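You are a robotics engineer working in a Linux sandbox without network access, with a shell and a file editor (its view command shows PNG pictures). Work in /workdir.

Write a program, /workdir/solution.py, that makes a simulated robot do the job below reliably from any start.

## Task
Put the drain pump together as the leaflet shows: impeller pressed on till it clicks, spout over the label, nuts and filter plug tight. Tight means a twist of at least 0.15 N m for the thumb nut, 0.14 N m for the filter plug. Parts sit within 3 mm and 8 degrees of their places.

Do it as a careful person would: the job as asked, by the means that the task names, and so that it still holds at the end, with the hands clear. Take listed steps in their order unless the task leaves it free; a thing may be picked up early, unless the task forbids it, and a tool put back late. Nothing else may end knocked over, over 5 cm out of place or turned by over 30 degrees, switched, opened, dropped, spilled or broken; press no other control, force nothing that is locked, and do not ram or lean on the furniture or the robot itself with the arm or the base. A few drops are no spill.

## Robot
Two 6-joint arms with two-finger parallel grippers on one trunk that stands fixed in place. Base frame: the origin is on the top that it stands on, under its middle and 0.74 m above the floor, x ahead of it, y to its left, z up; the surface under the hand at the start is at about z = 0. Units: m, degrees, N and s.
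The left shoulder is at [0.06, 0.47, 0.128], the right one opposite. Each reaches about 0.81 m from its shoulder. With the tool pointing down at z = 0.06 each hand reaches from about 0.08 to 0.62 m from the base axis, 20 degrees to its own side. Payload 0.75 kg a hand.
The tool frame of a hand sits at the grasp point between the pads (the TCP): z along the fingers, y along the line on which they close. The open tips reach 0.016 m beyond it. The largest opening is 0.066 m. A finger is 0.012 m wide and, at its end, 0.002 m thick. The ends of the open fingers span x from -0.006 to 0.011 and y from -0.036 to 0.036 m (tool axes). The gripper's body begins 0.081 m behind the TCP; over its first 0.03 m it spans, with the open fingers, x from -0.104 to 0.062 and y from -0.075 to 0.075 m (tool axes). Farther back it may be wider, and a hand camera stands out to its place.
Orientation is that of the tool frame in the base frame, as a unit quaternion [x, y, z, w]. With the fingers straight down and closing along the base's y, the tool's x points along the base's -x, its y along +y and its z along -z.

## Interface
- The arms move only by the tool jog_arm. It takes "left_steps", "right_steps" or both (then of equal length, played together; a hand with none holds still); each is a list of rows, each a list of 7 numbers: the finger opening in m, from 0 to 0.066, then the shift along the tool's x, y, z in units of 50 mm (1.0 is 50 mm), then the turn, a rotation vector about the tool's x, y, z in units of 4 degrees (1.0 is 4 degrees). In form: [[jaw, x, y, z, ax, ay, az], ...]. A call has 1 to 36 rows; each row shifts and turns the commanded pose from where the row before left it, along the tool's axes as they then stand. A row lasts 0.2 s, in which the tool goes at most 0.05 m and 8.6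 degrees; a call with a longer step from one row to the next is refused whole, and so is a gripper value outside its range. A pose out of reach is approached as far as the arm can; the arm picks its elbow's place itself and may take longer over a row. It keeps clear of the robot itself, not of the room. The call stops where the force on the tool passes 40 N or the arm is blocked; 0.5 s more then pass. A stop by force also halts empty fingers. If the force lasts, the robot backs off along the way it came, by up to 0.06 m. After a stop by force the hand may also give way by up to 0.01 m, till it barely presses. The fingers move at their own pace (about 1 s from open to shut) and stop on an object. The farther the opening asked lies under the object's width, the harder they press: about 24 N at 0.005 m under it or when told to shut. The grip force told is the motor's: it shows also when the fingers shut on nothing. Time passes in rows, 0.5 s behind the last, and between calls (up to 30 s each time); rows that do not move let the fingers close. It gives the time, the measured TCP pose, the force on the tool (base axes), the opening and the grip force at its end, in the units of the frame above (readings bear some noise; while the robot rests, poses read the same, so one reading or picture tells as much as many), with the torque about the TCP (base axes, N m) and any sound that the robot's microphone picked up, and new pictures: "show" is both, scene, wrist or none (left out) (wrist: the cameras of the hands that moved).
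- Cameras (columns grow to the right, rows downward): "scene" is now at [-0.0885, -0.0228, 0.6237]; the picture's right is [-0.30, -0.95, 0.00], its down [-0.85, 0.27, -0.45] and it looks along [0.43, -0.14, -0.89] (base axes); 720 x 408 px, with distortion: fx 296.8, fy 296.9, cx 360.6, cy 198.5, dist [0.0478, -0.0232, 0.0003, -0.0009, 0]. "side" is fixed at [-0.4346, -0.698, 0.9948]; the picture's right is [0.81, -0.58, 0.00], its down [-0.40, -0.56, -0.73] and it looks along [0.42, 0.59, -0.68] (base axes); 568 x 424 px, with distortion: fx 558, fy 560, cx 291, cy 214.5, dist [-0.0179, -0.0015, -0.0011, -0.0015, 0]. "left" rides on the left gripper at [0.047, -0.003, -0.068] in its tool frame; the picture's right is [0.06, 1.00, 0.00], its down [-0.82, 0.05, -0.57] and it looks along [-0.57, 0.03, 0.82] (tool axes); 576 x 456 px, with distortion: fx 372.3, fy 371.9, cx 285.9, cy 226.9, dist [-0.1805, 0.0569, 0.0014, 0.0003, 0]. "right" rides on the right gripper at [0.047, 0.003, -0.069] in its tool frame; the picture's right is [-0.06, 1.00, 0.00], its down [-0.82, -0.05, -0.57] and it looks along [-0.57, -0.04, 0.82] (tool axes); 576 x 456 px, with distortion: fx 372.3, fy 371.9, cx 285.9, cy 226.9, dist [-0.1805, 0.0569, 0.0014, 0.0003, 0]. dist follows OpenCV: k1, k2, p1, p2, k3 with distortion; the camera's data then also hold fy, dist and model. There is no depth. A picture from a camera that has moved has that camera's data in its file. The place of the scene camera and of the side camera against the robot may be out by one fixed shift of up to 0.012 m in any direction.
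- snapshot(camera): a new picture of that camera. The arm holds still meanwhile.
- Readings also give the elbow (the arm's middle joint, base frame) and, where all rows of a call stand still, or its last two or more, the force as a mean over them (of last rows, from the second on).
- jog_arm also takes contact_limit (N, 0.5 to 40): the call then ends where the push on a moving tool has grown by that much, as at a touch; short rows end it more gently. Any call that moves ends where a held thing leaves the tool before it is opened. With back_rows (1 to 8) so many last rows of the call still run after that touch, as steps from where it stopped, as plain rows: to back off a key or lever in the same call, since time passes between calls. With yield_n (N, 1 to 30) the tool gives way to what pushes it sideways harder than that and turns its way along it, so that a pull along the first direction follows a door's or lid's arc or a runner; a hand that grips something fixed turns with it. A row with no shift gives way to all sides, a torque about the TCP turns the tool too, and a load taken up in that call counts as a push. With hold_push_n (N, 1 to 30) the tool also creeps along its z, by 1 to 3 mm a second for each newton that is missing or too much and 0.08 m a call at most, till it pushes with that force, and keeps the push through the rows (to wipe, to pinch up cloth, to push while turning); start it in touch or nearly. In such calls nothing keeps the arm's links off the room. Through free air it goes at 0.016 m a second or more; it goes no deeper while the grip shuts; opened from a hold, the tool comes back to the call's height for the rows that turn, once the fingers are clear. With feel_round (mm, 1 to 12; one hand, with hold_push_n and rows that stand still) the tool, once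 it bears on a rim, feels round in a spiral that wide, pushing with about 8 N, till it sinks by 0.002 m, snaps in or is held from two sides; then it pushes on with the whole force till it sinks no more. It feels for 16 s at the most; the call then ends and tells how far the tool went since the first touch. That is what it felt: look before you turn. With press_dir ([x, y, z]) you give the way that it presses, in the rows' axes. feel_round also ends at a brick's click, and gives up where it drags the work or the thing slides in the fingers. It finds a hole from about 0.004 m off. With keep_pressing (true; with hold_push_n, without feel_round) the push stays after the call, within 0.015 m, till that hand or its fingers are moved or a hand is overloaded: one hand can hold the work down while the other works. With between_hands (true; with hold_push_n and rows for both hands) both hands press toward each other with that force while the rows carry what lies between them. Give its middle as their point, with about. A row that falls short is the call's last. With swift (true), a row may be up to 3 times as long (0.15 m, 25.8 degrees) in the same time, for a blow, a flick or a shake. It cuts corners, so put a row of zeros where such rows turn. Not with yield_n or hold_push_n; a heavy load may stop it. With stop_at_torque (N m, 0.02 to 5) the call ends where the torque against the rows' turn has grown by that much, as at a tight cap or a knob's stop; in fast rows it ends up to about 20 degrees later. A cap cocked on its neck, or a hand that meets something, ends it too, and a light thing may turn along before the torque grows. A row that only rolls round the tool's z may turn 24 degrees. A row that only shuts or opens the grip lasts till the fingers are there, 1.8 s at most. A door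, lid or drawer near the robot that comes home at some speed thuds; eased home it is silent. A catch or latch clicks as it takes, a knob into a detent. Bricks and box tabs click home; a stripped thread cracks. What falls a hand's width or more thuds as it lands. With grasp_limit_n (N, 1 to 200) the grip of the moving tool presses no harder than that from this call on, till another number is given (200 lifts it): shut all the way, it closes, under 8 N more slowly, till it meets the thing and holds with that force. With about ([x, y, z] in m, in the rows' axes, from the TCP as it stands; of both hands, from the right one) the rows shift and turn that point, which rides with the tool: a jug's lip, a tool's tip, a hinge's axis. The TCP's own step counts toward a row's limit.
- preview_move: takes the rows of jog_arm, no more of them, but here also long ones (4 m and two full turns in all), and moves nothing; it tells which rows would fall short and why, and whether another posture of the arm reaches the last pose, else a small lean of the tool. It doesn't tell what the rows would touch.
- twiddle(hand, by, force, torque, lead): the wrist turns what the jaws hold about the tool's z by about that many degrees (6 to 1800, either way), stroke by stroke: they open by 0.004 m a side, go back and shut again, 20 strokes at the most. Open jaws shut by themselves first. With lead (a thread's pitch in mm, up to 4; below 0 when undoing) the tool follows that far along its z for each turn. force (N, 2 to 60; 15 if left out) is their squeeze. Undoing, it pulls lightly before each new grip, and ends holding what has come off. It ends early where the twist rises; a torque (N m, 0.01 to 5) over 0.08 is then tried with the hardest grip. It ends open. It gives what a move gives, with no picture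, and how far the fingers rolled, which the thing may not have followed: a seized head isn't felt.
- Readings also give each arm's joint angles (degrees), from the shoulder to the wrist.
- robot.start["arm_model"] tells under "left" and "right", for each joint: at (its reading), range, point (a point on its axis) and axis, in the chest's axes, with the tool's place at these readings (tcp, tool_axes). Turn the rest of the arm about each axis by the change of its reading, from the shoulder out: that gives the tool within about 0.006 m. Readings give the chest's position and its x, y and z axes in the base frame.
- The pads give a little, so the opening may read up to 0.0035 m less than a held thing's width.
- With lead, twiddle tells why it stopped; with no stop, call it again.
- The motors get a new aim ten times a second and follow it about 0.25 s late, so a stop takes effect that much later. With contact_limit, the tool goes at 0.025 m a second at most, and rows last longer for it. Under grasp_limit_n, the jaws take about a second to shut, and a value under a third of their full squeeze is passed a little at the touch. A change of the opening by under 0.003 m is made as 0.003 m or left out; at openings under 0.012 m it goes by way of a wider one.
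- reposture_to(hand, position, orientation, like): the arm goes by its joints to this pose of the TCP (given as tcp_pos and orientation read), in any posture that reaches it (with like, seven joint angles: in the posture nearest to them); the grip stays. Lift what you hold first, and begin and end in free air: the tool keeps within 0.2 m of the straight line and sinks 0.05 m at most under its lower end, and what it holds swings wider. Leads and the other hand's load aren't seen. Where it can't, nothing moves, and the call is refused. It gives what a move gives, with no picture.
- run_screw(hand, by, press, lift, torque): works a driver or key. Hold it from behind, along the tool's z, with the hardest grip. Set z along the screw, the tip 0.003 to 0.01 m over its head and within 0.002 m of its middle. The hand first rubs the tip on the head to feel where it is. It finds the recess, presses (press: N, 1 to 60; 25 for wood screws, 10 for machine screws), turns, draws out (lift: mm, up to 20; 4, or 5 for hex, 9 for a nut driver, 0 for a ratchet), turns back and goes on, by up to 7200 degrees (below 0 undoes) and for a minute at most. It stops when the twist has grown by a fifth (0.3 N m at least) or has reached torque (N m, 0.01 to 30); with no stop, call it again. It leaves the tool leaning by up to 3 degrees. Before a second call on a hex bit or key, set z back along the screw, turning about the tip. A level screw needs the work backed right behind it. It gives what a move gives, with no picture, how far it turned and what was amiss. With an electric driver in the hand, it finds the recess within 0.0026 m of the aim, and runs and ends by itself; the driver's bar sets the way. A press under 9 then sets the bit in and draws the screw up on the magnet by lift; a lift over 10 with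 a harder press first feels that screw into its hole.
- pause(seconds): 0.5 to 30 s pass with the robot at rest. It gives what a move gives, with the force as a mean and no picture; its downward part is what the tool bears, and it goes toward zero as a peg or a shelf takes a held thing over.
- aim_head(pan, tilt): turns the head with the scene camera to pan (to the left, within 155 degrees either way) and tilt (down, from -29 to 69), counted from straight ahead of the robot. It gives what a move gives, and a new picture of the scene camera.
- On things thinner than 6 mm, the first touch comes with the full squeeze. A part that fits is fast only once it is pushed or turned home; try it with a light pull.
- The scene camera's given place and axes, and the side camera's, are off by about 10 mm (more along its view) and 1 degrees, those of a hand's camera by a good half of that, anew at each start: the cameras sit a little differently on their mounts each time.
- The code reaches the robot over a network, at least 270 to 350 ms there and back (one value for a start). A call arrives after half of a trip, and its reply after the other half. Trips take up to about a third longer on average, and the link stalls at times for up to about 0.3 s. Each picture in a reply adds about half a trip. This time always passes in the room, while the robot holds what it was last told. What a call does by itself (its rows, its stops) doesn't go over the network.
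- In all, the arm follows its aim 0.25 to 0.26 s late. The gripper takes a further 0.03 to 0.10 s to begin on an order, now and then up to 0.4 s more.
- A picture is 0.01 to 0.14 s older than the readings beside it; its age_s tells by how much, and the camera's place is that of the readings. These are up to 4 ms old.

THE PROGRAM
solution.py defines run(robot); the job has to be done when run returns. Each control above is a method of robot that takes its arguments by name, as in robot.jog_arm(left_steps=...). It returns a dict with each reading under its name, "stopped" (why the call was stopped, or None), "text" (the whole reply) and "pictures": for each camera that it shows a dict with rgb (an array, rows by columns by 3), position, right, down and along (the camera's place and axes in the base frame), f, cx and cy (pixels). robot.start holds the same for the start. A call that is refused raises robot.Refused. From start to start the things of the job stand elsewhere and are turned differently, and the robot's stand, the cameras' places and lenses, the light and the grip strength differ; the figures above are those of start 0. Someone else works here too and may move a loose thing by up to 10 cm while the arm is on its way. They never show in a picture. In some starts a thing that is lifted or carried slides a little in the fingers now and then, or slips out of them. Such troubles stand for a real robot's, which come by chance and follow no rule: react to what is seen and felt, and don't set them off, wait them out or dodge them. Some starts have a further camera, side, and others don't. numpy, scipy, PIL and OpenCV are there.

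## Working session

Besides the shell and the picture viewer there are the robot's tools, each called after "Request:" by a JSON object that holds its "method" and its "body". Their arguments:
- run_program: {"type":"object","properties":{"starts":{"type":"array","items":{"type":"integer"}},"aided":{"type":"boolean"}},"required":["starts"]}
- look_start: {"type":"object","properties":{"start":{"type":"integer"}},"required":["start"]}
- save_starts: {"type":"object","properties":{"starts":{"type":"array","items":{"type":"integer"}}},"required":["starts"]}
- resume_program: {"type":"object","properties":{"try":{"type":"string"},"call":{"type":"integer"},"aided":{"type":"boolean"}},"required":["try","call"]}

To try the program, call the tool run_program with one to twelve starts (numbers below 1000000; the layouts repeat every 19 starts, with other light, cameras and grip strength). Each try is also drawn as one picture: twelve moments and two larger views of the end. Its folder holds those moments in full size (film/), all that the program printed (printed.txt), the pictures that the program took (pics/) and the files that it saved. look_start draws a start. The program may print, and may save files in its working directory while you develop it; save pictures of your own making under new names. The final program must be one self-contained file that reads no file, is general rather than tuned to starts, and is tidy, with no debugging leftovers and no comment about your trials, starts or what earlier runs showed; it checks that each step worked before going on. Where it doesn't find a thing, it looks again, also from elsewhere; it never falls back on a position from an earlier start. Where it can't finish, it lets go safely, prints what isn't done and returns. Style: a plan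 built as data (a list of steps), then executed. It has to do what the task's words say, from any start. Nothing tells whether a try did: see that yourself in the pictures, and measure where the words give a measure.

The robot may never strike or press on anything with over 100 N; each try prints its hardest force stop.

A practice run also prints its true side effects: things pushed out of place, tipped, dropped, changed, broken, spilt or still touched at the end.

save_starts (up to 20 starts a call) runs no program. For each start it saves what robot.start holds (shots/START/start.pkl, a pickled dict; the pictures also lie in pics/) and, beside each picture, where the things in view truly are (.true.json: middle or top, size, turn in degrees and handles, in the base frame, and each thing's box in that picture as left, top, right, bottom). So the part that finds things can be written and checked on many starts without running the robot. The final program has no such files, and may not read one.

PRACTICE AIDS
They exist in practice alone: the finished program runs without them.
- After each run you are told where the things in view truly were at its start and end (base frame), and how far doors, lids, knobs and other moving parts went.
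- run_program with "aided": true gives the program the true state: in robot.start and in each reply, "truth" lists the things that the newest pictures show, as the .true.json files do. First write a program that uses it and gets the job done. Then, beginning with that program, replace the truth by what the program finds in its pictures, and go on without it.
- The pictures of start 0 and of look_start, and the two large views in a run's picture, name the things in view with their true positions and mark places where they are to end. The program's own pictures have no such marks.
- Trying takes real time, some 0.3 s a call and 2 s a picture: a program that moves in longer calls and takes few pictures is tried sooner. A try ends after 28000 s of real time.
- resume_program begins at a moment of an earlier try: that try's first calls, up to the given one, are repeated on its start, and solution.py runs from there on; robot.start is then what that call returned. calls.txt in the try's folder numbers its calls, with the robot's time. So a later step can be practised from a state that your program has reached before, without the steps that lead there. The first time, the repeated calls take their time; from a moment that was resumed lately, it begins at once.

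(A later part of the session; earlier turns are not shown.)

```bash
cd /workdir && cat src/00* 2>/dev/null; cat src/10_geometry.py src/20_vision.py
```

```text
from copy import deepcopy
from dataclasses import dataclass

import cv2
import numpy as np
from scipy.spatial.transform import Rotation

DEG = np.pi / 180
UP = np.array([0.0, 0.0, 1.0])


# ---------------------------------------------------------------- poses

def rotation(vector):
    x, y, z = vector
    angle = np.sqrt(x * x + y * y + z * z)
    k = np.array([[0, -z, y], [z, 0, -x], [-y, x, 0]])
    if angle < 1e-9:
        return np.eye(3) + k
    return np.eye(3) + np.sin(angle) / angle * k + (1 - np.cos(angle)) / angle ** 2 * k @ k


def rotvec(matrix):
    return Rotation.from_matrix(matrix).as_rotvec()


def frame(position=(0, 0, 0), axes=None):
    pose = np.eye(4)
    pose[:3, 3] = position
    if axes is not None:
        pose[:3, :3] = axes
    return pose


def upright(position, yaw=0.0):
    return frame(position, rotation(UP * yaw))


def step(six):
    """The pose of a shift (first three numbers) and a rotation vector (last three)."""
    return frame(six[:3], rotation(six[3:]))


def unstep(pose):
    return np.r_[pose[:3, 3], rotvec(pose[:3, :3])]


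def inverse(pose):
    return frame(-pose[:3, :3].T @ pose[:3, 3], pose[:3, :3].T)


def carry(pose, points):
    return np.asarray(points, float) @ pose[:3, :3].T + pose[:3, 3]


def shifted(pose, by):
    return frame(pose[:3, 3] + by, pose[:3, :3])


def yaw_of(pose):
    return np.arctan2(pose[1, 0], pose[0, 0])


def wrap(angle, period=2 * np.pi):
    return (angle + period / 2) % period - period / 2


def unit(vectors):
    return vectors / (np.linalg.norm(vectors, axis=-1, keepdims=True) + 1e-12)


def spread(x, y, z, tilt, yaw):
    """The covariance of a pose from standard deviations in mm and degrees."""
    return np.diag(np.square([x, y, z, tilt * DEG, tilt * DEG, yaw * DEG]))


def line(start, goal, stride, turn=6 * DEG):
    """Poses along the straight way to the goal."""
    way = unstep(inverse(start) @ goal)
    count = int(max(np.linalg.norm(way[:3]) / stride, np.linalg.norm(way[3:]) / turn)) + 1
    return [start @ step(way * k / count) for k in range(1, count + 1)]


def jacobian(function, x, delta):
    base = function(x)
    return base, np.stack([(function(x + d) - base) / d.sum() for d in np.diag(delta)], axis=1)


# ---------------------------------------------------------------- shapes

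# A cue tells how a surface differs from what lies beside it, as weights on the logarithms
# of red, green, blue and the least of the three.
CUES = {
    "any": (0, 0, 0, 0),
    "dark": (-0.33, -0.33, -0.33, 0),
    "light": (0.33, 0.33, 0.33, 0),
    "white": (0, 0, 0, 1.2),
    "grey": (-0.8, 0, 0.8, 0),
    "red": (0.7, -0.7, 0, 0),
    "orange": (1.2, -1.2, 0, 0),
    "yellow": (0.3, 0.5, -0.8, 0),
    "teal": (-1.0, 1.0, 0, 0),
    "blue": (-0.6, 0, 0.6, 0),
    "pale blue": (-1.2, 0, 1.2, 0),
}


def spokes(radius):
    angles = np.linspace(0, 2 * np.pi, int(16 + 1.6 * radius), endpoint=False)
    return np.c_[np.cos(angles), np.sin(angles), 0 * angles]


class Tube:
    """An upright cylinder, with a bore if `bore` is given."""

    def __init__(self, radius, low, high, cue, at=(0, 0), bore=0.0, weight=1.0):
        self.radius, self.low, self.high, self.bore = radius, low, high, bore
        self.cue, self.at, self.weight = cue, np.array([*at, 0.0]), weight

    def holds(self, points, margin):
        r = np.hypot(points[..., 0] - self.at[0], points[..., 1] - self.at[1])
        z = points[..., 2]
        inside = (r < self.radius + margin) & (z > self.low - margin) & (z < self.high + margin)
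        return inside & (r > self.bore - margin) if self.bore else inside

    def edges(self, eye):
        """Yields points, tangents, outward directions and the cue of each visible run of edge."""
        for radius, outward in ((self.radius, 1), (self.bore, -1))[:2 if self.bore else 1]:
            radial = spokes(radius)
            for z, cap in ((self.high, 1), (self.low, -1)):
                points = self.at + radius * radial + z * UP
                wall_seen = outward * ((eye - points) * radial).sum(1) > 0
                cap_seen = cap * (eye[2] - z) > 0
                tangents = np.cross(UP, radial)
                normals = outward * radial + cap * UP
                if outward < 0 and radius < 15 and cap_seen:
                    yield points, tangents, radial, "dark"
                    continue
                outline = wall_seen != cap_seen
                yield points[outline], tangents[outline], normals[outline], self.cue
                crease = wall_seen & cap_seen
                yield points[crease], tangents[crease], normals[crease], "any"
        toward = (eye - self.at) * (1, 1, 0)
        cos = self.radius / max(np.linalg.norm(toward), 1e-6)
        count = int((self.high - self.low) / 3)
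        if cos < 1 and count > 1:
            heights = np.linspace(self.low, self.high, count + 2)[1:-1, None] * UP
            for side in (1, -1):
                normal = rotation(UP * side * np.arccos(cos)) @ unit(toward)
                yield (self.at + self.radius * normal + heights, np.tile(UP, (count, 1)),
                       np.tile(normal, (count, 1)), self.cue)


class Block:
    """A box between two corners."""

    def __init__(self, low, high, cue, pitch=4.0, weight=1.0):
        self.low, self.high = np.array(low, float), np.array(high, float)
        self.cue, self.pitch, self.weight = cue, pitch, weight

    def holds(self, points, margin):
        return ((points > self.low - margin) & (points < self.high + margin)).all(-1)

    def edges(self, eye):
        axes, ends = np.eye(3), {-1: self.low, 1: self.high}
        for along, a, b in ((0, 1, 2), (1, 2, 0), (2, 0, 1)):
            count = int((self.high[along] - self.low[along]) / self.pitch)
            for side_a, side_b in ((1, 1), (1, -1), (-1, 1), (-1, -1)):
                seen = (int(side_a * (eye[a] - ends[side_a][a]) > 0)
                        + int(side_b * (eye[b] - ends[side_b][b]) > 0))
                if not seen or count < 2:
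                    continue
                points = np.empty((count, 3))
                points[:, along] = np.linspace(self.low[along], self.high[along], count + 2)[1:-1]
                points[:, a], points[:, b] = ends[side_a][a], ends[side_b][b]
                yield (points, np.tile(axes[along], (count, 1)),
                       np.tile(side_a * axes[a] + side_b * axes[b], (count, 1)),
                       self.cue if seen == 1 else "any")


class Spot:
    """A round patch or opening in a level face."""

    def __init__(self, radius, height, at=(0, 0), cue="dark", weight=1.0):
        self.radius, self.centre, self.cue, self.weight = radius, np.array([*at, height]), cue, weight

    def holds(self, points, margin):
        return np.zeros(points.shape[:-1], bool)

    def edges(self, eye):
        if eye[2] > self.centre[2]:
            radial = spokes(self.radius)
            yield self.centre + self.radius * radial, np.cross(UP, radial), radial, self.cue


class Placed:
    """A solid at another pose."""

    def __init__(self, solid, pose):
        self.solid, self.pose, self.cue, self.weight = solid, pose, solid.cue, solid.weight

    def holds(self, points, margin):
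        return self.solid.holds(carry(inverse(self.pose), points), margin)

    def edges(self, eye):
        turn = self.pose[:3, :3].T
        for points, tangents, normals, cue in self.solid.edges(carry(inverse(self.pose), eye)):
            yield carry(self.pose, points), tangents @ turn, normals @ turn, cue


class Outline:
    """Edge samples of a thing, in its own frame."""

    def __init__(self, points, tangents, normals, cues, weights):
        self.points, self.tangents, self.normals = points, tangents, normals
        self.cues, self.weights = cues, weights

    def part(self, keep):
        return Outline(self.points[keep], self.tangents[keep], self.normals[keep],
                       self.cues[keep], self.weights[keep])


RAY_STEPS = np.r_[np.arange(0.8, 12, 1.0), np.arange(12, 110, 2.5)]


def crosses(solids, starts, directions, margin):
    points = starts[:, None] + RAY_STEPS[None, :, None] * directions[:, None]
    hit = np.zeros(len(starts), bool)
    for solid in solids:
        hit |= solid.holds(points, margin).any(1)
    return hit


def outline_of(solids, eye, screens=()):
    """The edges that `eye` sees; `screens` are other things, as (solids, pose in this frame)."""
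    runs = []
    for solid in solids:
        alike = [other for other in solids if other.cue == solid.cue and other is not solid]
        for points, tangents, normals, cue in solid.edges(eye) if solid.weight else ():
            cues = np.tile(np.array(CUES[cue], float), (len(points), 1))
            if cue == solid.cue and alike:
                beside = points + 0.7 * normals
                cues[crosses(alike, beside, unit(beside - eye), 0.3)] = 0
            runs.append((points, tangents, normals, cues, np.full(len(points), solid.weight)))
    edges = Outline(*(np.concatenate(column) for column in zip(*runs)))
    toward = unit(eye - edges.points)
    hidden = crosses(solids, edges.points, toward, -0.25)
    for others, pose in screens:
        back = inverse(pose)
        hidden |= crosses(others, carry(back, edges.points), toward @ back[:3, :3].T, 0.8)
    return edges.part(~hidden)


# ---------------------------------------------------------------- pictures

class Picture:
    def __init__(self, data):
        rgb = data["rgb"].astype(np.float32)
        self.height, self.width = rgb.shape[:2]
        self.root = cv2.GaussianBlur(16 * np.sqrt(rgb + 4), (0, 0), 0.6)
        self.log = cv2.GaussianBlur(np.log(np.dstack([rgb, rgb.min(2)]) + 12), (0, 0), 0.8)
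        self.hidden = np.zeros((self.height, self.width), np.float32)
        self.focal = np.array([data["f"], data.get("fy", data["f"])])
        self.centre = np.array([data["cx"], data["cy"]])
        self.distortion = np.array(data.get("dist", np.zeros(5)), float)
        axes = np.array([data["right"], data["down"], data["along"]]).T
        self.camera = frame(1000 * np.array(data["position"]), Rotation.from_matrix(axes).as_matrix())

    def pixels(self, points):
        """Where points of the camera's frame show."""
        depth = np.maximum(points[..., 2], 1.0)
        x, y = points[..., 0] / depth, points[..., 1] / depth
        r2 = np.minimum(x * x + y * y, 2.0)
        k1, k2, p1, p2, k3 = self.distortion
        gain = 1 + r2 * (k1 + r2 * (k2 + r2 * k3))
        return np.stack([x * gain + 2 * p1 * x * y + p2 * (r2 + 2 * x * x),
                         y * gain + p1 * (r2 + 2 * y * y) + 2 * p2 * x * y], -1) * self.focal + self.centre

    @staticmethod
    def sample(image, pixels):
        pixels = np.clip(pixels, -9, 9999).astype(np.float32)
        return cv2.remap(image, pixels[..., 0], pixels[..., 1], cv2.INTER_LINEAR,
                         borderMode=cv2.BORDER_REPLICATE)

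    def shows(self, pixels):
        inside = ((pixels > 3) & (pixels < (self.width - 4, self.height - 4))).all(-1)
        return inside & (self.sample(self.hidden, pixels.reshape(-1, *pixels.shape[-2:])) < 0.5).reshape(inside.shape)

    def place(self, edges, poses):
        """Pixels and outward pixel normals of the edges, for a stack of poses in the camera's frame."""
        turn = poses[:, :3, :3].transpose(0, 2, 1)
        points = edges.points @ turn + poses[:, None, :3, 3]
        tangents, normals = edges.tangents @ turn, edges.normals @ turn
        plane = np.cross(points, tangents)
        outward = np.sign((plane * normals).sum(-1, keepdims=True))
        return self.pixels(points), unit(plane[..., :2]) * outward

    @staticmethod
    def contrast(drop, cues):
        """How well a drop in log colour across an edge suits its cue, from -0.5 to 1."""
        signed = np.clip((drop * cues).sum(-1) / 0.3, -0.5, 1)
        plain = np.minimum(np.abs(drop).max(-1) / 0.3, 1) * 0.7
        return np.where(cues.any(-1), signed, plain)

    def scores(self, edges, poses, gap):
        pixels, normals = self.place(edges, poses)
        drop = self.sample(self.log, pixels - gap * normals) - self.sample(self.log, pixels + gap * normals)
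        value = np.where(self.shows(pixels), self.contrast(drop, edges.cues), 0.15)
        return value @ edges.weights / edges.weights.sum()

    def nearest_edges(self, edges, pose, reach):
        """For each sample the best edge across it: pixels, normals, offsets, strengths and what shows."""
        pixels, normals = (a[0] for a in self.place(edges, pose[None]))
        offsets = np.arange(-reach - 2, reach + 2.1, 0.5)
        line = pixels[:, None] + offsets[None, :, None] * normals[:, None]
        aside = (normals[:, ::-1] * (1.2, -1.2))[:, None]
        root, log = (sum(self.sample(image, line + k * aside) for k in (-1, 0, 1)) / 3
                     for image in (self.root, self.log))
        slope = np.linalg.norm(root[:, 2:] - root[:, :-2], axis=2)
        before, here, after = slope[:, 1:-3], slope[:, 2:-2], slope[:, 3:-1]
        offsets = offsets[3:-3]
        strength = self.contrast(log[:, :-6] - log[:, 6:], edges.cues[:, None])
        strength = np.where((here >= after) & (here > before) & (here > 3), strength, 0)
        merit = strength * np.minimum(here, 40) ** 0.4 * np.exp(-(offsets / reach) ** 2)
        best = np.arange(len(pixels)), merit.argmax(1)
        a, b, c = before[best], here[best], after[best]
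        fine = 0.25 * np.clip((a - c) / np.minimum(a - 2 * b + c, -1e-6), -1, 1)
        shows = self.shows(pixels)
        return pixels, normals, offsets[best[1]] + fine, np.maximum(strength[best], 0) * shows, shows


class Match:
    """A thing's pose in the camera's frame, what the edges tell of it, and how well they fit."""

    def __init__(self, pose, information, quality, seen, score):
        self.pose, self.information = pose, information
        self.quality, self.seen, self.score = quality, seen, score


def refine(picture, edges, pose, prior, covariance, reaches=(5, 3, 2, 2)):
    """Pulls a pose onto the picture's edges."""
    stiffness = np.linalg.inv(covariance)
    rough = max(1.0, 0.45 * picture.focal[0] / np.linalg.norm(pose[:3, 3]))    # in pixels: what the shapes leave out
    for reach in reaches:
        reach = max(reach, 2 * rough)
        pixels, normals, offsets, strength, shows = picture.nearest_edges(edges, pose, reach)
        goals = pixels + offsets[:, None] * normals

        def misfit(six):
            return ((picture.pixels(carry(pose @ step(six), edges.points)) - goals) * normals).sum(1)

        errors, slopes = jacobian(misfit, np.zeros(6), np.array([0.01] * 3 + [1e-4] * 3))
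        away, six = unstep(inverse(prior) @ pose), np.zeros(6)
        for _ in range(4):
            left = errors + slopes @ six
            weights = edges.weights * np.minimum(2 * strength, 1) / (1 + (left / (0.3 * reach)) ** 2)
            information = slopes.T @ (slopes * weights[:, None])
            six = -np.linalg.solve(information + stiffness, slopes.T @ (weights * errors) + stiffness @ away)
        pose = pose @ step(six)
    met = edges.weights * np.minimum(2 * strength, 1) * np.exp(-((errors + slopes @ six) / rough) ** 2)
    importance = np.where(edges.cues.any(1), 1.0, 0.5)
    visible, whole = (edges.weights * importance) @ shows, edges.weights @ importance
    quality = met @ importance / max(visible, 1e-6)
    away = unstep(inverse(prior) @ pose)
    score = (met @ importance + 0.2 * (whole - visible)) / whole - 0.002 * away @ stiffness @ away
    return Match(pose, information, quality, visible / whole, score)


def varied(pose, sixes):
    steps = np.tile(np.eye(4), (len(sixes), 1, 1))
    steps[:, :3, :3] = Rotation.from_rotvec(sixes[:, 3:]).as_matrix()
    steps[:, :3, 3] = sixes[:, :3]
    return pose @ steps


def locate(picture, outline, prior, covariance, gap=4.0):
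    """Finds a thing near its prior pose; `outline` gives its edges for a pose in the camera's frame."""
    random = np.random.default_rng(1)
    edges = outline(prior)
    if len(edges.points) < 12:
        return Match(prior, np.zeros((6, 6)), 0.0, 0.0, 0.0)
    few = edges.part(random.permutation(len(edges.points))[:110])
    root = np.linalg.cholesky(covariance)
    trial = picture.place(few, varied(prior, np.r_[np.zeros((1, 6)), root.T]))[0]
    sway = np.sqrt(np.minimum(np.square(trial[1:] - trial[0]).sum(-1), 1e5).mean(1))
    starts = [prior]
    if sway.max() > 1.0:
        count = int(np.clip(25 * np.square(sway).sum() / gap ** 2, 300, 9000))
        draws = random.normal(size=(count, 6)) * 1.2
        merits = picture.scores(few, varied(prior, draws @ root.T), gap) - 0.002 * np.square(draws).sum(1)
        draws = draws[np.argsort(-merits)[:24]]
        for width in (gap, 0.7 * gap, 0.5 * gap):
            stride = np.minimum(0.7, 0.7 * width / (sway + 1e-6))
            brood = draws[:, None] + random.normal(size=(len(draws), 50, 6)) * stride
            brood[:, 0] = draws
            merits = picture.scores(few, varied(prior, brood.reshape(-1, 6) @ root.T), max(width, 1.5))
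            merits = merits.reshape(len(draws), -1) - 0.002 * np.square(brood).sum(2)
            draws = brood[np.arange(len(draws)), merits.argmax(1)]
            draws = draws[np.argsort(-merits.max(1))[:len(draws) * 3 // 5]]
        starts = varied(prior, draws @ root.T)
    reaches = (gap + 1, max(0.75 * gap, 2), 2)
    best = max((refine(picture, edges, start, prior, covariance, reaches) for start in starts),
               key=lambda match: match.score)
    edges = outline(best.pose)
    if len(edges.points) < 12:
        return Match(prior, np.zeros((6, 6)), 0.0, 0.0, 0.0)
    return refine(picture, edges, best.pose, prior, covariance, (3, 2, 2))


def seen_as(solids, screens=()):
    """The outline function of a thing; `screens` are (solids, pose in the camera's frame)."""
    def outline(pose):
        back = inverse(pose)
        return outline_of(solids, back[:3, 3], [(others, back @ place) for others, place in screens])
    return outline


def sweep(picture, camera, shape, centre, reach, height, gap, count=4):
    """Tries a shape upright all over a level area; gives its best poses there, best first."""
    back, found = inverse(camera), []
    cell = max(2 * shape.radius, 40)
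    ticks = np.arange(-np.ceil(reach / cell), np.ceil(reach / cell) + 1) * cell
    for x, y in ((x, y) for x in ticks for y in ticks if np.hypot(x, y) < reach + cell / 2):
        middle = np.array([centre[0] + x, centre[1] + y, 0.0])
        seen = carry(back, middle)
        aside = np.abs(picture.pixels(seen) - picture.centre) - picture.focal * cell / max(seen[2], 1)
        if seen[2] < 60 or (aside > picture.centre).any():
            continue
        pitch = 1.3 * gap * np.linalg.norm(seen) / picture.focal[0]
        steps = np.arange(-cell / 2, cell / 2, pitch)
        spots = np.array([middle + (a, b, 0) for a in steps for b in steps])
        spots[:, 2] = height(spots)
        for yaw in np.arange(0, shape.period or 1e-6, min(1.4 * pitch / shape.radius, 20 * DEG)):
            poses = np.tile(upright((0, 0, 0), yaw), (len(spots), 1, 1))
            poses[:, :3, 3] = spots
            edges = outline_of(shape.solids, carry(inverse(upright(spots.mean(0), yaw)), camera[:3, 3]))
            telling = np.flatnonzero(edges.cues.any(1))
            scores = picture.scores(edges.part(telling[::len(telling) // 80 + 1]), back @ poses, gap)
            found += [(scores[k], poses[k]) for k in np.argsort(-scores)[:2]]
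    best = []
    for _, pose in sorted(found, key=lambda entry: -entry[0]):
        if len(best) < count and all(np.linalg.norm((pose - other)[:3, 3]) > 0.7 * shape.radius for other in best):
            best.append(pose)
    return best
```

```bash
cd /workdir && cat src/30_things.py src/40_filter.py
```

```text
# ---------------------------------------------------------------- the things, in mm

@dataclass(eq=False)
class Shape:
    solids: list
    height: float
    radius: float
    period: float = 0.0            # of its symmetry about z; 0 if it is round
    rests: tuple = (0.0,)          # heights over its board at which it may lie


# The motor's frame: x from the label to the coil, y along the studs, z up from the table.
FLANGE = 55.0
SPIGOT_TOP = 59.6
STUD_SPAN = 47.0
STUD_TOP = 87.0
COIL = Block((30, -25.8, 7), (50, 25.8, 37), "orange", pitch=2.5, weight=0.5)
MOTOR = Shape([
    Block((-37.1, -60.2, 49.3), (37.1, 60.2, FLANGE), "dark"),
    Tube(26.08, FLANGE, SPIGOT_TOP, "any", bore=22.35, weight=0.7),
    Spot(10.77, FLANGE),
    Tube(3.0, FLANGE, STUD_TOP - 1, "any", at=(0, STUD_SPAN), weight=0.2),
    Tube(3.0, FLANGE, STUD_TOP - 1, "any", at=(0, -STUD_SPAN), weight=0.2),
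    Block((-55, -74.9, 0.3), (55, 74.9, 4.3), "grey", pitch=5, weight=0.5),
    Block((-32, -33.4, 4), (30, 33.4, 49.3), "any", weight=0),
    COIL,
], STUD_TOP, 70, 360 * DEG)

BOARD_TOP = 11.0
BOARD_HALF = 98.9
BOARD = Shape([Block((-BOARD_HALF, -BOARD_HALF, 3), (BOARD_HALF, BOARD_HALF, BOARD_TOP), "pale blue", pitch=5)],
              BOARD_TOP, 140, 90 * DEG)

ROTOR = Shape([Tube(9.85, 0, 26, "dark"), Tube(4.0, 26, 58.5, "any", weight=0.5), Spot(2.9, 60, cue="any")], 60, 10)
PLATE = Shape([Tube(21.5, 0, 4, "light"), Tube(10.45, 4, 13, "yellow"), Spot(4.4, 13)], 13, 21.5)
SEAL = Shape([Tube(9.35, 0, 9, "blue"), Spot(4.25, 9, weight=0.5)], 9, 9.5)
IMPELLER = Shape([Tube(8.5, 0, 13.5, "yellow")]
                 + [Placed(Block((8.5, -1.29, 2), (19, 1.29, 11.3), "yellow", pitch=2.2), upright((0, 0, 0), k * 90 * DEG))
                    for k in range(4)], 14, 19, 90 * DEG)
GASKET = Shape([Tube(34.5, 0, 6, "red", bore=27.1)], 6, 34.5, rests=(8.0, 0.0))

EAR_TOP = 6.6
NECK_TOP = 66.0
SPOUT = frame((0, 0, 23.7), rotation((0, -90 * DEG, 0)))
HOUSING = Shape([
    Tube(34.7, 2, 5.4, "white", weight=0.5),
    Tube(28.7, 5.4, 43.65, "white"),
    Tube(20.1, 43.65, NECK_TOP, "white"),
    Spot(15.43, NECK_TOP, weight=2),
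    Block((-11.1, 31, 2), (11.1, 62, EAR_TOP), "white"),
    Block((-11.1, -62, 2), (11.1, -31, EAR_TOP), "white"),
    Spot(3.5, EAR_TOP, (0, STUD_SPAN), weight=2),
    Spot(3.5, EAR_TOP, (0, -STUD_SPAN), weight=2),
    Placed(Tube(10.65, 28, 56.5, "white"), SPOUT),
    Placed(Spot(7.6, 56.5, weight=2), SPOUT),
], NECK_TOP, 63, 360 * DEG)
NUT = Shape([Tube(12.0, 4.9, 14.85, "yellow"), Spot(2.9, 14.85, cue="any", weight=2), Tube(7, 0, 4.9, "any", weight=0)], 15, 12.5)
PLUG = Shape([Tube(21.5, 26.5, 41.2, "teal"), Tube(14.5, 0, 26.5, "any", weight=0)], 42, 22, rests=(4.0, 0.0))

TIP = 15.7       # how far the fingertips reach beyond the TCP
PAD = 3.8        # the middle of the fingertips along the tool's x
WIDEST = 66.0


def finger_outline(opening):
    """The edges of both fingers in the tool's frame."""
    runs = []
    for side in (1, -1):
        for start, end, outward, count in (
                ((-1.15, 0, TIP), (-16.85, 4.4, -30), (-1, -1, 0), 22),
                ((-1.15, 0, TIP), (8.8, 0, TIP), (0, -1, 0.3), 7),
                ((8.8, 1.6, TIP), (17.86, 21.9, -30), (1, 0.3, 0), 22)):
            points = (np.linspace(start, end, count + 2)[1:-1] + (0, opening / 2, 0)) * (1, side, 1)
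            runs.append((points, np.tile(unit(points[-1] - points[0]), (count, 1)),
                         np.tile(np.multiply(outward, (1, side, 1)), (count, 1)),
                         np.tile(CUES["dark"], (count, 1)), np.ones(count)))
    return Outline(*(np.concatenate(column) for column in zip(*runs)))


def finger_shadows(opening):
    """Each finger's silhouette from the hand's camera, as a polygon in the tool's frame."""
    corners = np.array([(-30, 8, -66), (-16.85, 4.4, -30), (-1.15, 0, TIP), (8.8, 0, TIP), (8.8, 1.6, TIP),
                        (13.3, 11.8, -7), (17.9, 21.9, -30), (27, 28, -38), (24, 45, -45), (0, 70, -60)])
    dense = np.concatenate([np.linspace(a, b, 5) for a, b in zip(corners, corners[1:])])
    return [(dense + (0, opening / 2, 0)) * (1, side, 1) for side in (1, -1)]


# ---------------------------------------------------------------- what is known

class Belief:
    """A Kalman filter over named groups of numbers."""

    def __init__(self):
        self.mean, self.covariance, self.slices = np.zeros(0), np.zeros((0, 0)), {}

    def __getitem__(self, name):
        return self.mean[self.slices[name]]

    def start(self, name, mean, deviations):
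        """Sets a group anew, apart from all others."""
        if name not in self.slices:
            self.slices[name] = slice(len(self.mean), len(self.mean) + len(mean))
            self.mean, self.covariance = np.pad(self.mean, (0, len(mean))), np.pad(self.covariance, (0, len(mean)))
        self.fade(name, 0.0, deviations)
        self.mean[self.slices[name]] = mean

    def fade(self, name, keep, deviations):
        """Lets a group drift toward zero, where it scatters by `deviations`."""
        group = self.slices[name]
        self.mean[group] *= keep
        self.covariance[group] *= keep
        self.covariance[:, group] *= keep
        self.loosen(name, np.sqrt(1 - keep ** 2) * np.asarray(deviations))

    def loosen(self, name, deviations):
        group = self.slices[name]
        self.covariance[group, group] += np.diag(np.square(deviations))

    def expect(self, pose_now, names, radius):
        """What a camera should see of a thing of this radius: the pose that `pose_now()` makes of the
        named groups, its covariance with what blurred edges add, and its slopes."""
        pose, slopes = pose_now(), np.zeros((6, len(self.mean)))
        back = inverse(pose)
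        for index in np.concatenate([np.arange(len(self.mean))[self.slices[name]] for name in names]):
            self.mean[index] += 1e-5
            change = back @ pose_now()
            self.mean[index] -= 1e-5
            slopes[:, index] = change[(0, 1, 2, 2, 0, 1), (3, 3, 3, 1, 2, 0)] / 1e-5
        blur = 0.0008 * np.linalg.norm(pose[:3, 3])
        noise = spread(blur, blur, blur, blur / radius / DEG, blur / radius / DEG)
        noise[:3, :3] += np.outer(back[:3, 3], back[:3, 3]) * (blur / radius) ** 2
        return pose, slopes @ self.covariance @ slopes.T + noise, slopes

    def learn(self, expectation, match):
        """Takes in a match that was found with this expectation as its prior."""
        pose, covariance, slopes = expectation
        gain = self.covariance @ slopes.T @ np.linalg.inv(covariance)
        after = np.linalg.inv(np.linalg.inv(covariance) + match.information)
        self.mean += gain @ unstep(inverse(pose) @ match.pose)
        self.covariance -= gain @ (covariance - after) @ gain.T
```

```bash
cd /workdir && cat src/50_arm.py src/60_hand.py
```

```text
# ---------------------------------------------------------------- the arms

class Trouble(Exception):
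    """A step did not go as it should."""


class Link:
    """The robot and its latest reply."""

    def __init__(self, robot):
        self.robot, self.reply, self.listeners = robot, robot.start, []

    def call(self, control, **arguments):
        try:
            self.reply = {**self.reply, **getattr(self.robot, control)(**arguments)}
        except self.robot.Refused as refusal:
            raise Trouble(f"{control} was refused: {refusal}") from refusal
        for listener in self.listeners:
            listener()
        return self.reply

    def picture(self, camera):
        self.call("pause", seconds=0.5)
        return Picture(self.call("snapshot", camera=camera)["pictures"][camera])


class Arm:
    """One arm in terms of its motors' angles. It aims beyond each joint's goal by what friction will hold back."""

    JOINTS = [0, 1, 3, 4, 5, 6]
    STIFFNESS = 250e3    # of a joint, in N mm a radian
    # How far a joint trails its aim when it moves either way, and how much more for each mm of its level reach.
    TRAIL = {1: np.radians([0.3, 0.3, -0.05, 0.25, 0.35, 0.3]), -1: np.radians([-0.3, -0.1, 0, -0.25, -0.3, -0.3])}
    SAG = {1: np.radians([0, -0.001, 0, 0, 0, 0]), -1: np.radians([0, -0.0046, -0.0036, 0, 0, 0])}

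    def __init__(self, link, side):
        self.link, self.side = link, side
        model = link.reply["arm_model"][side]
        chest = self.read_pose()[:3, 3] - 1000 * np.array(model["tcp"])
        self.zero = np.radians(model["at"])[self.JOINTS]
        self.axes = unit(np.array(model["axis"]))[self.JOINTS]
        self.points = 1000 * np.array(model["point"])[self.JOINTS] + chest
        self.home = frame(self.read_pose()[:3, 3], Rotation.from_matrix(np.transpose(model["tool_axes"])).as_matrix())
        self.trail = {way: trail.copy() for way, trail in self.TRAIL.items()}
        self.aim, self.jaw = self.read_pose(), WIDEST
        self.joints = self.read_joints()

    def reading(self, name):
        return self.link.reply[f"{self.side}_{name}"]

    def read_pose(self):
        return frame(1000 * np.array(self.reading("tcp_pos")), Rotation.from_quat(self.reading("orientation")).as_matrix())

    def read_joints(self):
        """The joint angles, made finer by the pose that is read with them."""
        joints = np.radians(self.reading("joint angles"))[self.JOINTS]
        pose, slopes = self.forward(joints)
        weights = 1 / np.array([0.07] * 3 + [8e-4] * 3)
        system = np.r_[slopes * weights[:, None], np.eye(6) / 6e-4]
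        misfit = np.r_[weights * self.gap(pose, self.read_pose()), np.zeros(6)]
        return joints + np.linalg.lstsq(system, misfit, rcond=None)[0]

    @staticmethod
    def gap(pose, goal):
        return np.r_[goal[:3, 3] - pose[:3, 3], rotvec(goal[:3, :3] @ pose[:3, :3].T)]

    def forward(self, joints):
        """The tool's pose and its slopes by the joints."""
        chain, axes, points = np.eye(4), np.empty((6, 3)), np.empty((6, 3))
        for k, (axis, point) in enumerate(zip(self.axes, self.points)):
            axes[k], points[k] = chain[:3, :3] @ axis, carry(chain, point)
            turn = rotation(axis * (joints[k] - self.zero[k]))
            chain = chain @ frame(point - turn @ point, turn)
        pose = chain @ self.home
        return pose, np.r_[np.cross(axes, pose[:3, 3] - points).T, axes.T]

    def solve(self, goal, joints):
        for _ in range(40):
            pose, slopes = self.forward(joints)
            change = np.linalg.lstsq(slopes, self.gap(pose, goal), rcond=None)[0]
            size = np.abs(change).max()
            joints = joints + change * min(1, 0.3 / (size + 1e-12))
            if size < 1e-4:
                return joints
        raise Trouble(f"the {self.side} arm cannot reach a pose")

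    def send(self, aims, **options):
        """Plays commanded poses as rows."""
        rows = []
        for aim in aims:
            for pose in line(self.aim, aim, 48, 8.3 * DEG):
                change, self.aim = unstep(inverse(self.aim) @ pose), pose
                rows.append([self.jaw / 1000, *map(float, change[:3] / 50), *map(float, change[3:] / DEG / 4)])
        for first in range(0, len(rows), 36):
            reply = self.link.call("jog_arm", **{f"{self.side}_steps": rows[first:first + 36]}, **options)
            if reply["stopped"]:
                break
        return reply

    def aim_for(self, joints, ways=0, push=0.0):
        """The pose to command, so that joints moving these ways end at these angles and push down with this force."""
        levers = self.forward(joints)[1][2]
        ahead, back = (self.trail[way] + self.SAG[way] * np.abs(levers) for way in (1, -1))
        return self.forward(joints + (ahead + back) / 2 + ways * (ahead - back) / 2 - push * levers / self.STIFFNESS)[0]

    def follow(self, path, learn=True, push=0.0, **options):
        """Takes the joints along a path. In free air it learns from where they end how far they trail."""
        start, aims = self.joints, []
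        goal, turned, ways = start, start, np.zeros(6)
        for joints in path:
            moves = np.abs(joints - goal) > 0.03 * DEG
            turned = np.where(moves & (ways * (joints - goal) < 0), goal, turned)
            ways, goal = np.where(moves, np.sign(joints - goal), ways), np.where(moves, joints, goal)
            aims.append(self.aim_for(goal, ways, push))
        reply = self.send(aims + aims[-1:], **options)
        trace("follow", self.side, "err", self.gap(self.forward(goal)[0], self.read_pose())[:3], "dq", (self.joints - goal) / DEG, "ways", ways, "F", self.reading("contact_force"), reply["stopped"] or "")  # dev
        if learn and not reply["stopped"]:
            telling = (turned == start) | (np.abs(goal - turned) > 1.5 * DEG)
            for way in (1, -1):
                self.trail[way] += 0.25 * (telling & (ways == way)) * np.clip(goal - self.joints, -DEG, DEG)
        return reply

    def reposture(self, joints):
        """Goes by the joints; this also makes the commanded pose known again."""
        self.aim = self.aim_for(joints)
        like = np.array(self.reading("joint angles"))
        like[self.JOINTS] = joints / DEG
        return self.link.call("reposture_to", hand=self.side, position=(self.aim[:3, 3] / 1000).tolist(),
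                              orientation=Rotation.from_matrix(self.aim[:3, :3]).as_quat().tolist(), like=like.tolist())


DOWN = frame(axes=np.diag([-1.0, 1.0, -1.0]))
PINCH = frame((PAD, 0, TIP - 3))
SLACK = [0.7] * 3 + [0.2 * DEG] * 3


class Hand(Arm):
    """An arm in terms of where its tool truly is, as its camera has shown."""

    def __init__(self, link, belief, side):
        super().__init__(link, side)
        self.belief = belief
        self.names = self.offsets, self.slack, self.skew = [f"{side} {name}" for name in ("offsets", "slack", "skew")]
        belief.start(self.offsets, np.zeros(6), np.radians([1.5, 1, 1, 2.5, 2.5, 2.5]))
        belief.start(self.slack, np.zeros(6), SLACK)
        belief.start(self.skew, np.zeros(6), [5, 5, 8] + [0.5 * DEG] * 3)
        picture = Picture(link.reply["pictures"][side])
        self.given_mount = inverse(self.read_pose()) @ picture.camera
        self.load, self.hold, self.slip, self.guise = None, np.eye(4), f"{side} slip", f"{side} guise"
        link.listeners.append(self.update)

    def update(self):
        before, self.joints = self.joints, self.read_joints()
        self.belief.fade(self.slack, np.exp(-np.linalg.norm(self.joints - before) / (40 * DEG)), SLACK)

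    def pose(self):
        return self.forward(self.joints + self.belief[self.offsets])[0] @ step(self.belief[self.slack])

    def mount(self):
        return self.given_mount @ step(self.belief[self.skew])

    def camera(self):
        return self.pose() @ self.mount()

    def held(self):
        """The pose of the load in the tool's frame."""
        return PINCH @ step(self.belief[self.slip]) @ inverse(PINCH) @ self.hold

    def take(self, part, hold):
        """Notes a new load. Its guise is the small error with which its shape fits the camera's pictures."""
        self.load, self.hold, part.known = part, hold, False
        self.belief.start(self.slip, np.zeros(6), [0.7, 0.3, 0.6, 0.4 * DEG, 0.4 * DEG, 1.5 * DEG])
        self.belief.start(self.guise, np.zeros(6), [0.25, 0.25, 0.4, 0.7 / part.shape.radius, 0.7 / part.shape.radius, 1e-3])

    def vantage(self, point, distance, yaw=0.0, lean=0.0):
        """The pose from which the camera faces a point; a lean makes it look more steeply down."""
        pose = upright((0, 0, 0), yaw) @ frame(axes=rotation((0, lean, 0))) @ DOWN
        return shifted(pose, point - carry(pose @ self.given_mount, (0, 0, distance)))

    def opening(self):
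        return 1000 * self.reading("grip_width")

    def path(self, poses):
        """The motors' angles for true poses of the tool."""
        offsets, back, path = self.belief[self.offsets], inverse(step(self.belief[self.slack])), [self.joints]
        for pose in poses:
            path.append(self.solve(pose @ back, path[-1] + offsets) - offsets)
        return path[1:]

    def move(self, *goals, stride=25.0, **options):
        starts = (self.pose(), *goals)
        poses = [pose for start, goal in zip(starts, goals) for pose in line(start, goal, stride)]
        return self.follow(self.path(poses), **options)

    def approach(self, goal, tolerance=0.5, tries=5):
        """Comes down onto a pose, each time from the same side, until it stands close enough."""
        aside = unit(np.cross(UP, goal[:3, 3] - self.points[0]))
        for _ in range(tries):
            self.move(shifted(goal, 6 * UP + 2 * aside), stride=4)
            self.move(goal, stride=3)
            error = (self.pose() - goal)[:3, 3]
            if np.hypot(*error[:2]) < tolerance and abs(error[2]) < 1 + tolerance:
                break
        note("approach", _ + 1, error)  # dev

    def rise(self, by, stride=8.0):
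        self.move(shifted(self.pose(), by * UP), stride=stride, learn=False)

    def grip(self, opening, **options):
        self.jaw = opening
        return self.send([self.aim], **options)

    def picture(self):
        """A picture of the hand's camera, with the fingers masked."""
        picture = self.link.picture(self.side)
        self.mask(picture)
        return picture

    def mask(self, picture):
        for shadow in finger_shadows(self.opening()):
            corners = picture.pixels(carry(inverse(self.mount()), shadow))
            cv2.fillPoly(picture.hidden, [corners.astype(np.int32)], 1.0)
        picture.hidden = cv2.dilate(picture.hidden, np.ones((7, 7)))

    def find_fingers(self, picture):
        """Learns how the camera sits on the hand."""
        picture.hidden[:] = 0
        edges = finger_outline(self.opening())
        expectation = self.belief.expect(lambda: inverse(self.mount()), [self.skew], 60)
        match = locate(picture, lambda pose: edges, *expectation[:2])
        if match.quality > 0.6:
            self.belief.learn(expectation, match)
        self.mask(picture)
        note("fingers", self.side, match.quality, self.belief[self.skew][:3])  # dev
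        return match.quality > 0.6
```

```bash
cd /workdir && cat src/70_bench.py
```

```text
# ---------------------------------------------------------------- finding things

SLIDE = [2.5, 0.3, 2.5, 1.5 * DEG, 6 * DEG, 3 * DEG]    # how a load may shift in the fingers


class Thing:
    """A thing that stands upright, on the table or on its carrier."""

    def __init__(self, belief, name, shape):
        self.belief, self.name, self.shape = belief, name, shape
        self.known, self.carrier = False, None

    def names(self):
        return [self.name] + (self.carrier.names() if self.carrier else [])

    def put(self, pose, across, up, yaw, carrier=None):
        """Sets where the thing stands, and how unsure that is in mm and degrees."""
        self.belief.start(self.name, [*pose[:3, 3], yaw_of(pose)], [across, across, up, yaw * DEG])
        self.known, self.carrier = True, carrier

    def doubt(self, across, up, yaw):
        self.belief.loosen(self.name, [across, across, up, yaw * DEG])

    def local(self):
        return upright(self.belief[self.name][:3], self.belief[self.name][3])

    def pose(self):
        return self.carrier.pose() @ self.local() if self.carrier else self.local()

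    def place(self):
        return self.pose()[:3, 3]


class Bench:
    """The things of the job, and what the cameras tell of them."""

    def __init__(self, link, belief):
        self.link, self.belief = link, belief
        self.motor = Thing(belief, "motor", MOTOR)
        self.boards = {side: Thing(belief, f"{side} board", BOARD) for side in ("left", "right")}
        self.parts = {}

    def things(self):
        return [thing for thing in (self.motor, *self.parts.values()) if thing.known]

    def survey(self, picture):
        """Finds the boards and the motor in a picture of the scene camera."""
        def best(shape, centre, reach, gap, least):
            back = inverse(picture.camera)
            matches = [locate(picture, seen_as(shape.solids), back @ pose, spread(10, 10, 10, 1.2, 6), 3)
                       for pose in sweep(picture, picture.camera, shape, centre, reach, lambda spots: 0, gap)]
            note("survey", np.array([match.score for match in matches]))  # dev
            poses = [picture.camera @ match.pose for match in sorted(matches, key=lambda match: -match.score)
                     if match.score > least]
            return [upright(pose[:3, 3] * (1, 1, 0), yaw_of(pose)) for pose in poses]

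        boards = best(BOARD, (250, 0), 450, 5, 0.6)[:2]
        if len(boards) < 2:
            return False
        middle = (boards[0] + boards[1])[:2, 3] / 2
        motors = best(MOTOR, middle, 100, 3, 0.48) or best(MOTOR, middle, 350, 3, 0.48)
        if not motors:
            return False
        self.motor.put(motors[0], 15, 0.3, 2)
        for board, pose in zip(self.boards.values(), sorted(boards, key=lambda pose: -pose[1, 3])):
            board.put(upright(pose[:3, 3], wrap(yaw_of(pose), BOARD.period)), 15, 0.3, 2)
        return True

    def screens(self, hand, thing):
        """What may hide a thing from the hand's camera."""
        back = inverse(hand.camera())
        near = [(other.shape.solids, back @ other.pose()) for other in self.things() if other is not thing
                and np.linalg.norm(other.place() - thing.place()) < other.shape.radius + thing.shape.radius + 50]
        if hand.load:
            near.append((hand.load.shape.solids, inverse(hand.mount()) @ hand.held()))
        return near

    def observe(self, hand, picture, thing, least=0.45):
        """Looks for a thing where it is expected, and learns from it if it is there."""
        expectation = self.belief.expect(lambda: inverse(hand.camera()) @ thing.pose(), hand.names + thing.names(),
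                                         thing.shape.radius)
        outline = seen_as(thing.shape.solids, self.screens(hand, thing))
        match = locate(picture, outline, *expectation[:2])
        good = match.quality > least and match.seen > 0.12
        show(picture, outline(match.pose), match.pose, f"{thing.name} {match.quality:.2f}")  # dev
        note("see", thing.name, "q", match.quality, "seen", match.seen, "d", unstep(inverse(expectation[0]) @ match.pose) / [1, 1, 1, DEG, DEG, DEG], "" if good else "MISSED")  # dev
        if good:
            self.belief.learn(expectation, match)
        return good

    def observe_load(self, hand, picture, least=0.35):
        """Sees how the load sits in the fingers, and whether it has slid there."""
        shape = hand.load.shape

        def look(belief):
            hand.belief = belief
            expectation = belief.expect(lambda: inverse(hand.mount()) @ hand.held() @ step(belief[hand.guise]),
                                        [hand.skew, hand.slip, hand.guise], shape.radius)
            hand.belief = self.belief
            return expectation, locate(picture, seen_as(shape.solids), *expectation[:2])

        looser = deepcopy(self.belief)
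        looser.loosen(hand.slip, SLIDE)
        (expectation, match), slid = look(self.belief), look(looser)
        note("held", hand.load.name, "q", match.quality, slid[1].quality, "score", match.score, slid[1].score)  # dev
        if slid[1].score > match.score + 0.06 and slid[1].quality > least:
            self.belief.loosen(hand.slip, SLIDE)
            expectation, match = slid
        good = match.quality > least
        show(picture, seen_as(shape.solids)(match.pose), match.pose, f"held {match.quality:.2f}")  # dev
        if good:
            self.belief.learn(expectation, match)
        note("   slip", self.belief[hand.slip] / [1, 1, 1, DEG, DEG, DEG], "guise", self.belief[hand.guise] / [1, 1, 1, DEG, DEG, DEG], "SLID" if match is slid[1] else "", "" if good else "MISSED")  # dev
        return good

    def ground(self, spots):
        """The height of the table or board at these spots."""
        on_board = sum((np.abs(carry(inverse(board.pose()), spots)[..., :2]) < BOARD_HALF).all(-1)
                       for board in self.boards.values())
        return BOARD_TOP * (on_board > 0)

    def search(self, hand, picture, part, centre, reach, least=0.5):
        """Looks for a part all over an area."""
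        camera, shape = hand.camera(), part.shape
        lift, turn = np.mean(shape.rests), 8 if shape.period else 0.1

        def best(poses):
            matches = [locate(picture, seen_as(shape.solids), inverse(camera) @ pose, spread(4, 4, 1 + lift, 0.7, turn), 3)
                       for pose in poses]
            note("search", part.name, [f'{m.score:.2f}@{(camera @ m.pose)[:2, 3].round()}' for m in matches][:4])  # dev
            match = max(matches, key=lambda match: match.score)
            pose = camera @ match.pose
            return match.score, np.array([*pose[:2, 3], self.ground(pose[:3, 3]) + lift]), yaw_of(pose)

        taken = [other for other in self.things() if other is not part and other.shape is shape]
        poses = [pose for pose in sweep(picture, camera, shape, centre, reach, lambda spots: self.ground(spots) + lift,
                                        max(3, shape.radius / 9))
                 if all(np.linalg.norm((pose[:3, 3] - other.place())[:2]) > shape.radius for other in taken)]
        if not poses:
            return False
        score, place, yaw = best(poses)
        if shape.period:
            score, place, yaw = best(upright(place, yaw + by) for by in np.arange(0, shape.period, 30 * DEG))
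        if score < least:
            return False
        part.put(upright(place, yaw), 6, 0.5 + lift, turn)
        part.known = self.observe(hand, picture, part)
        return part.known
```

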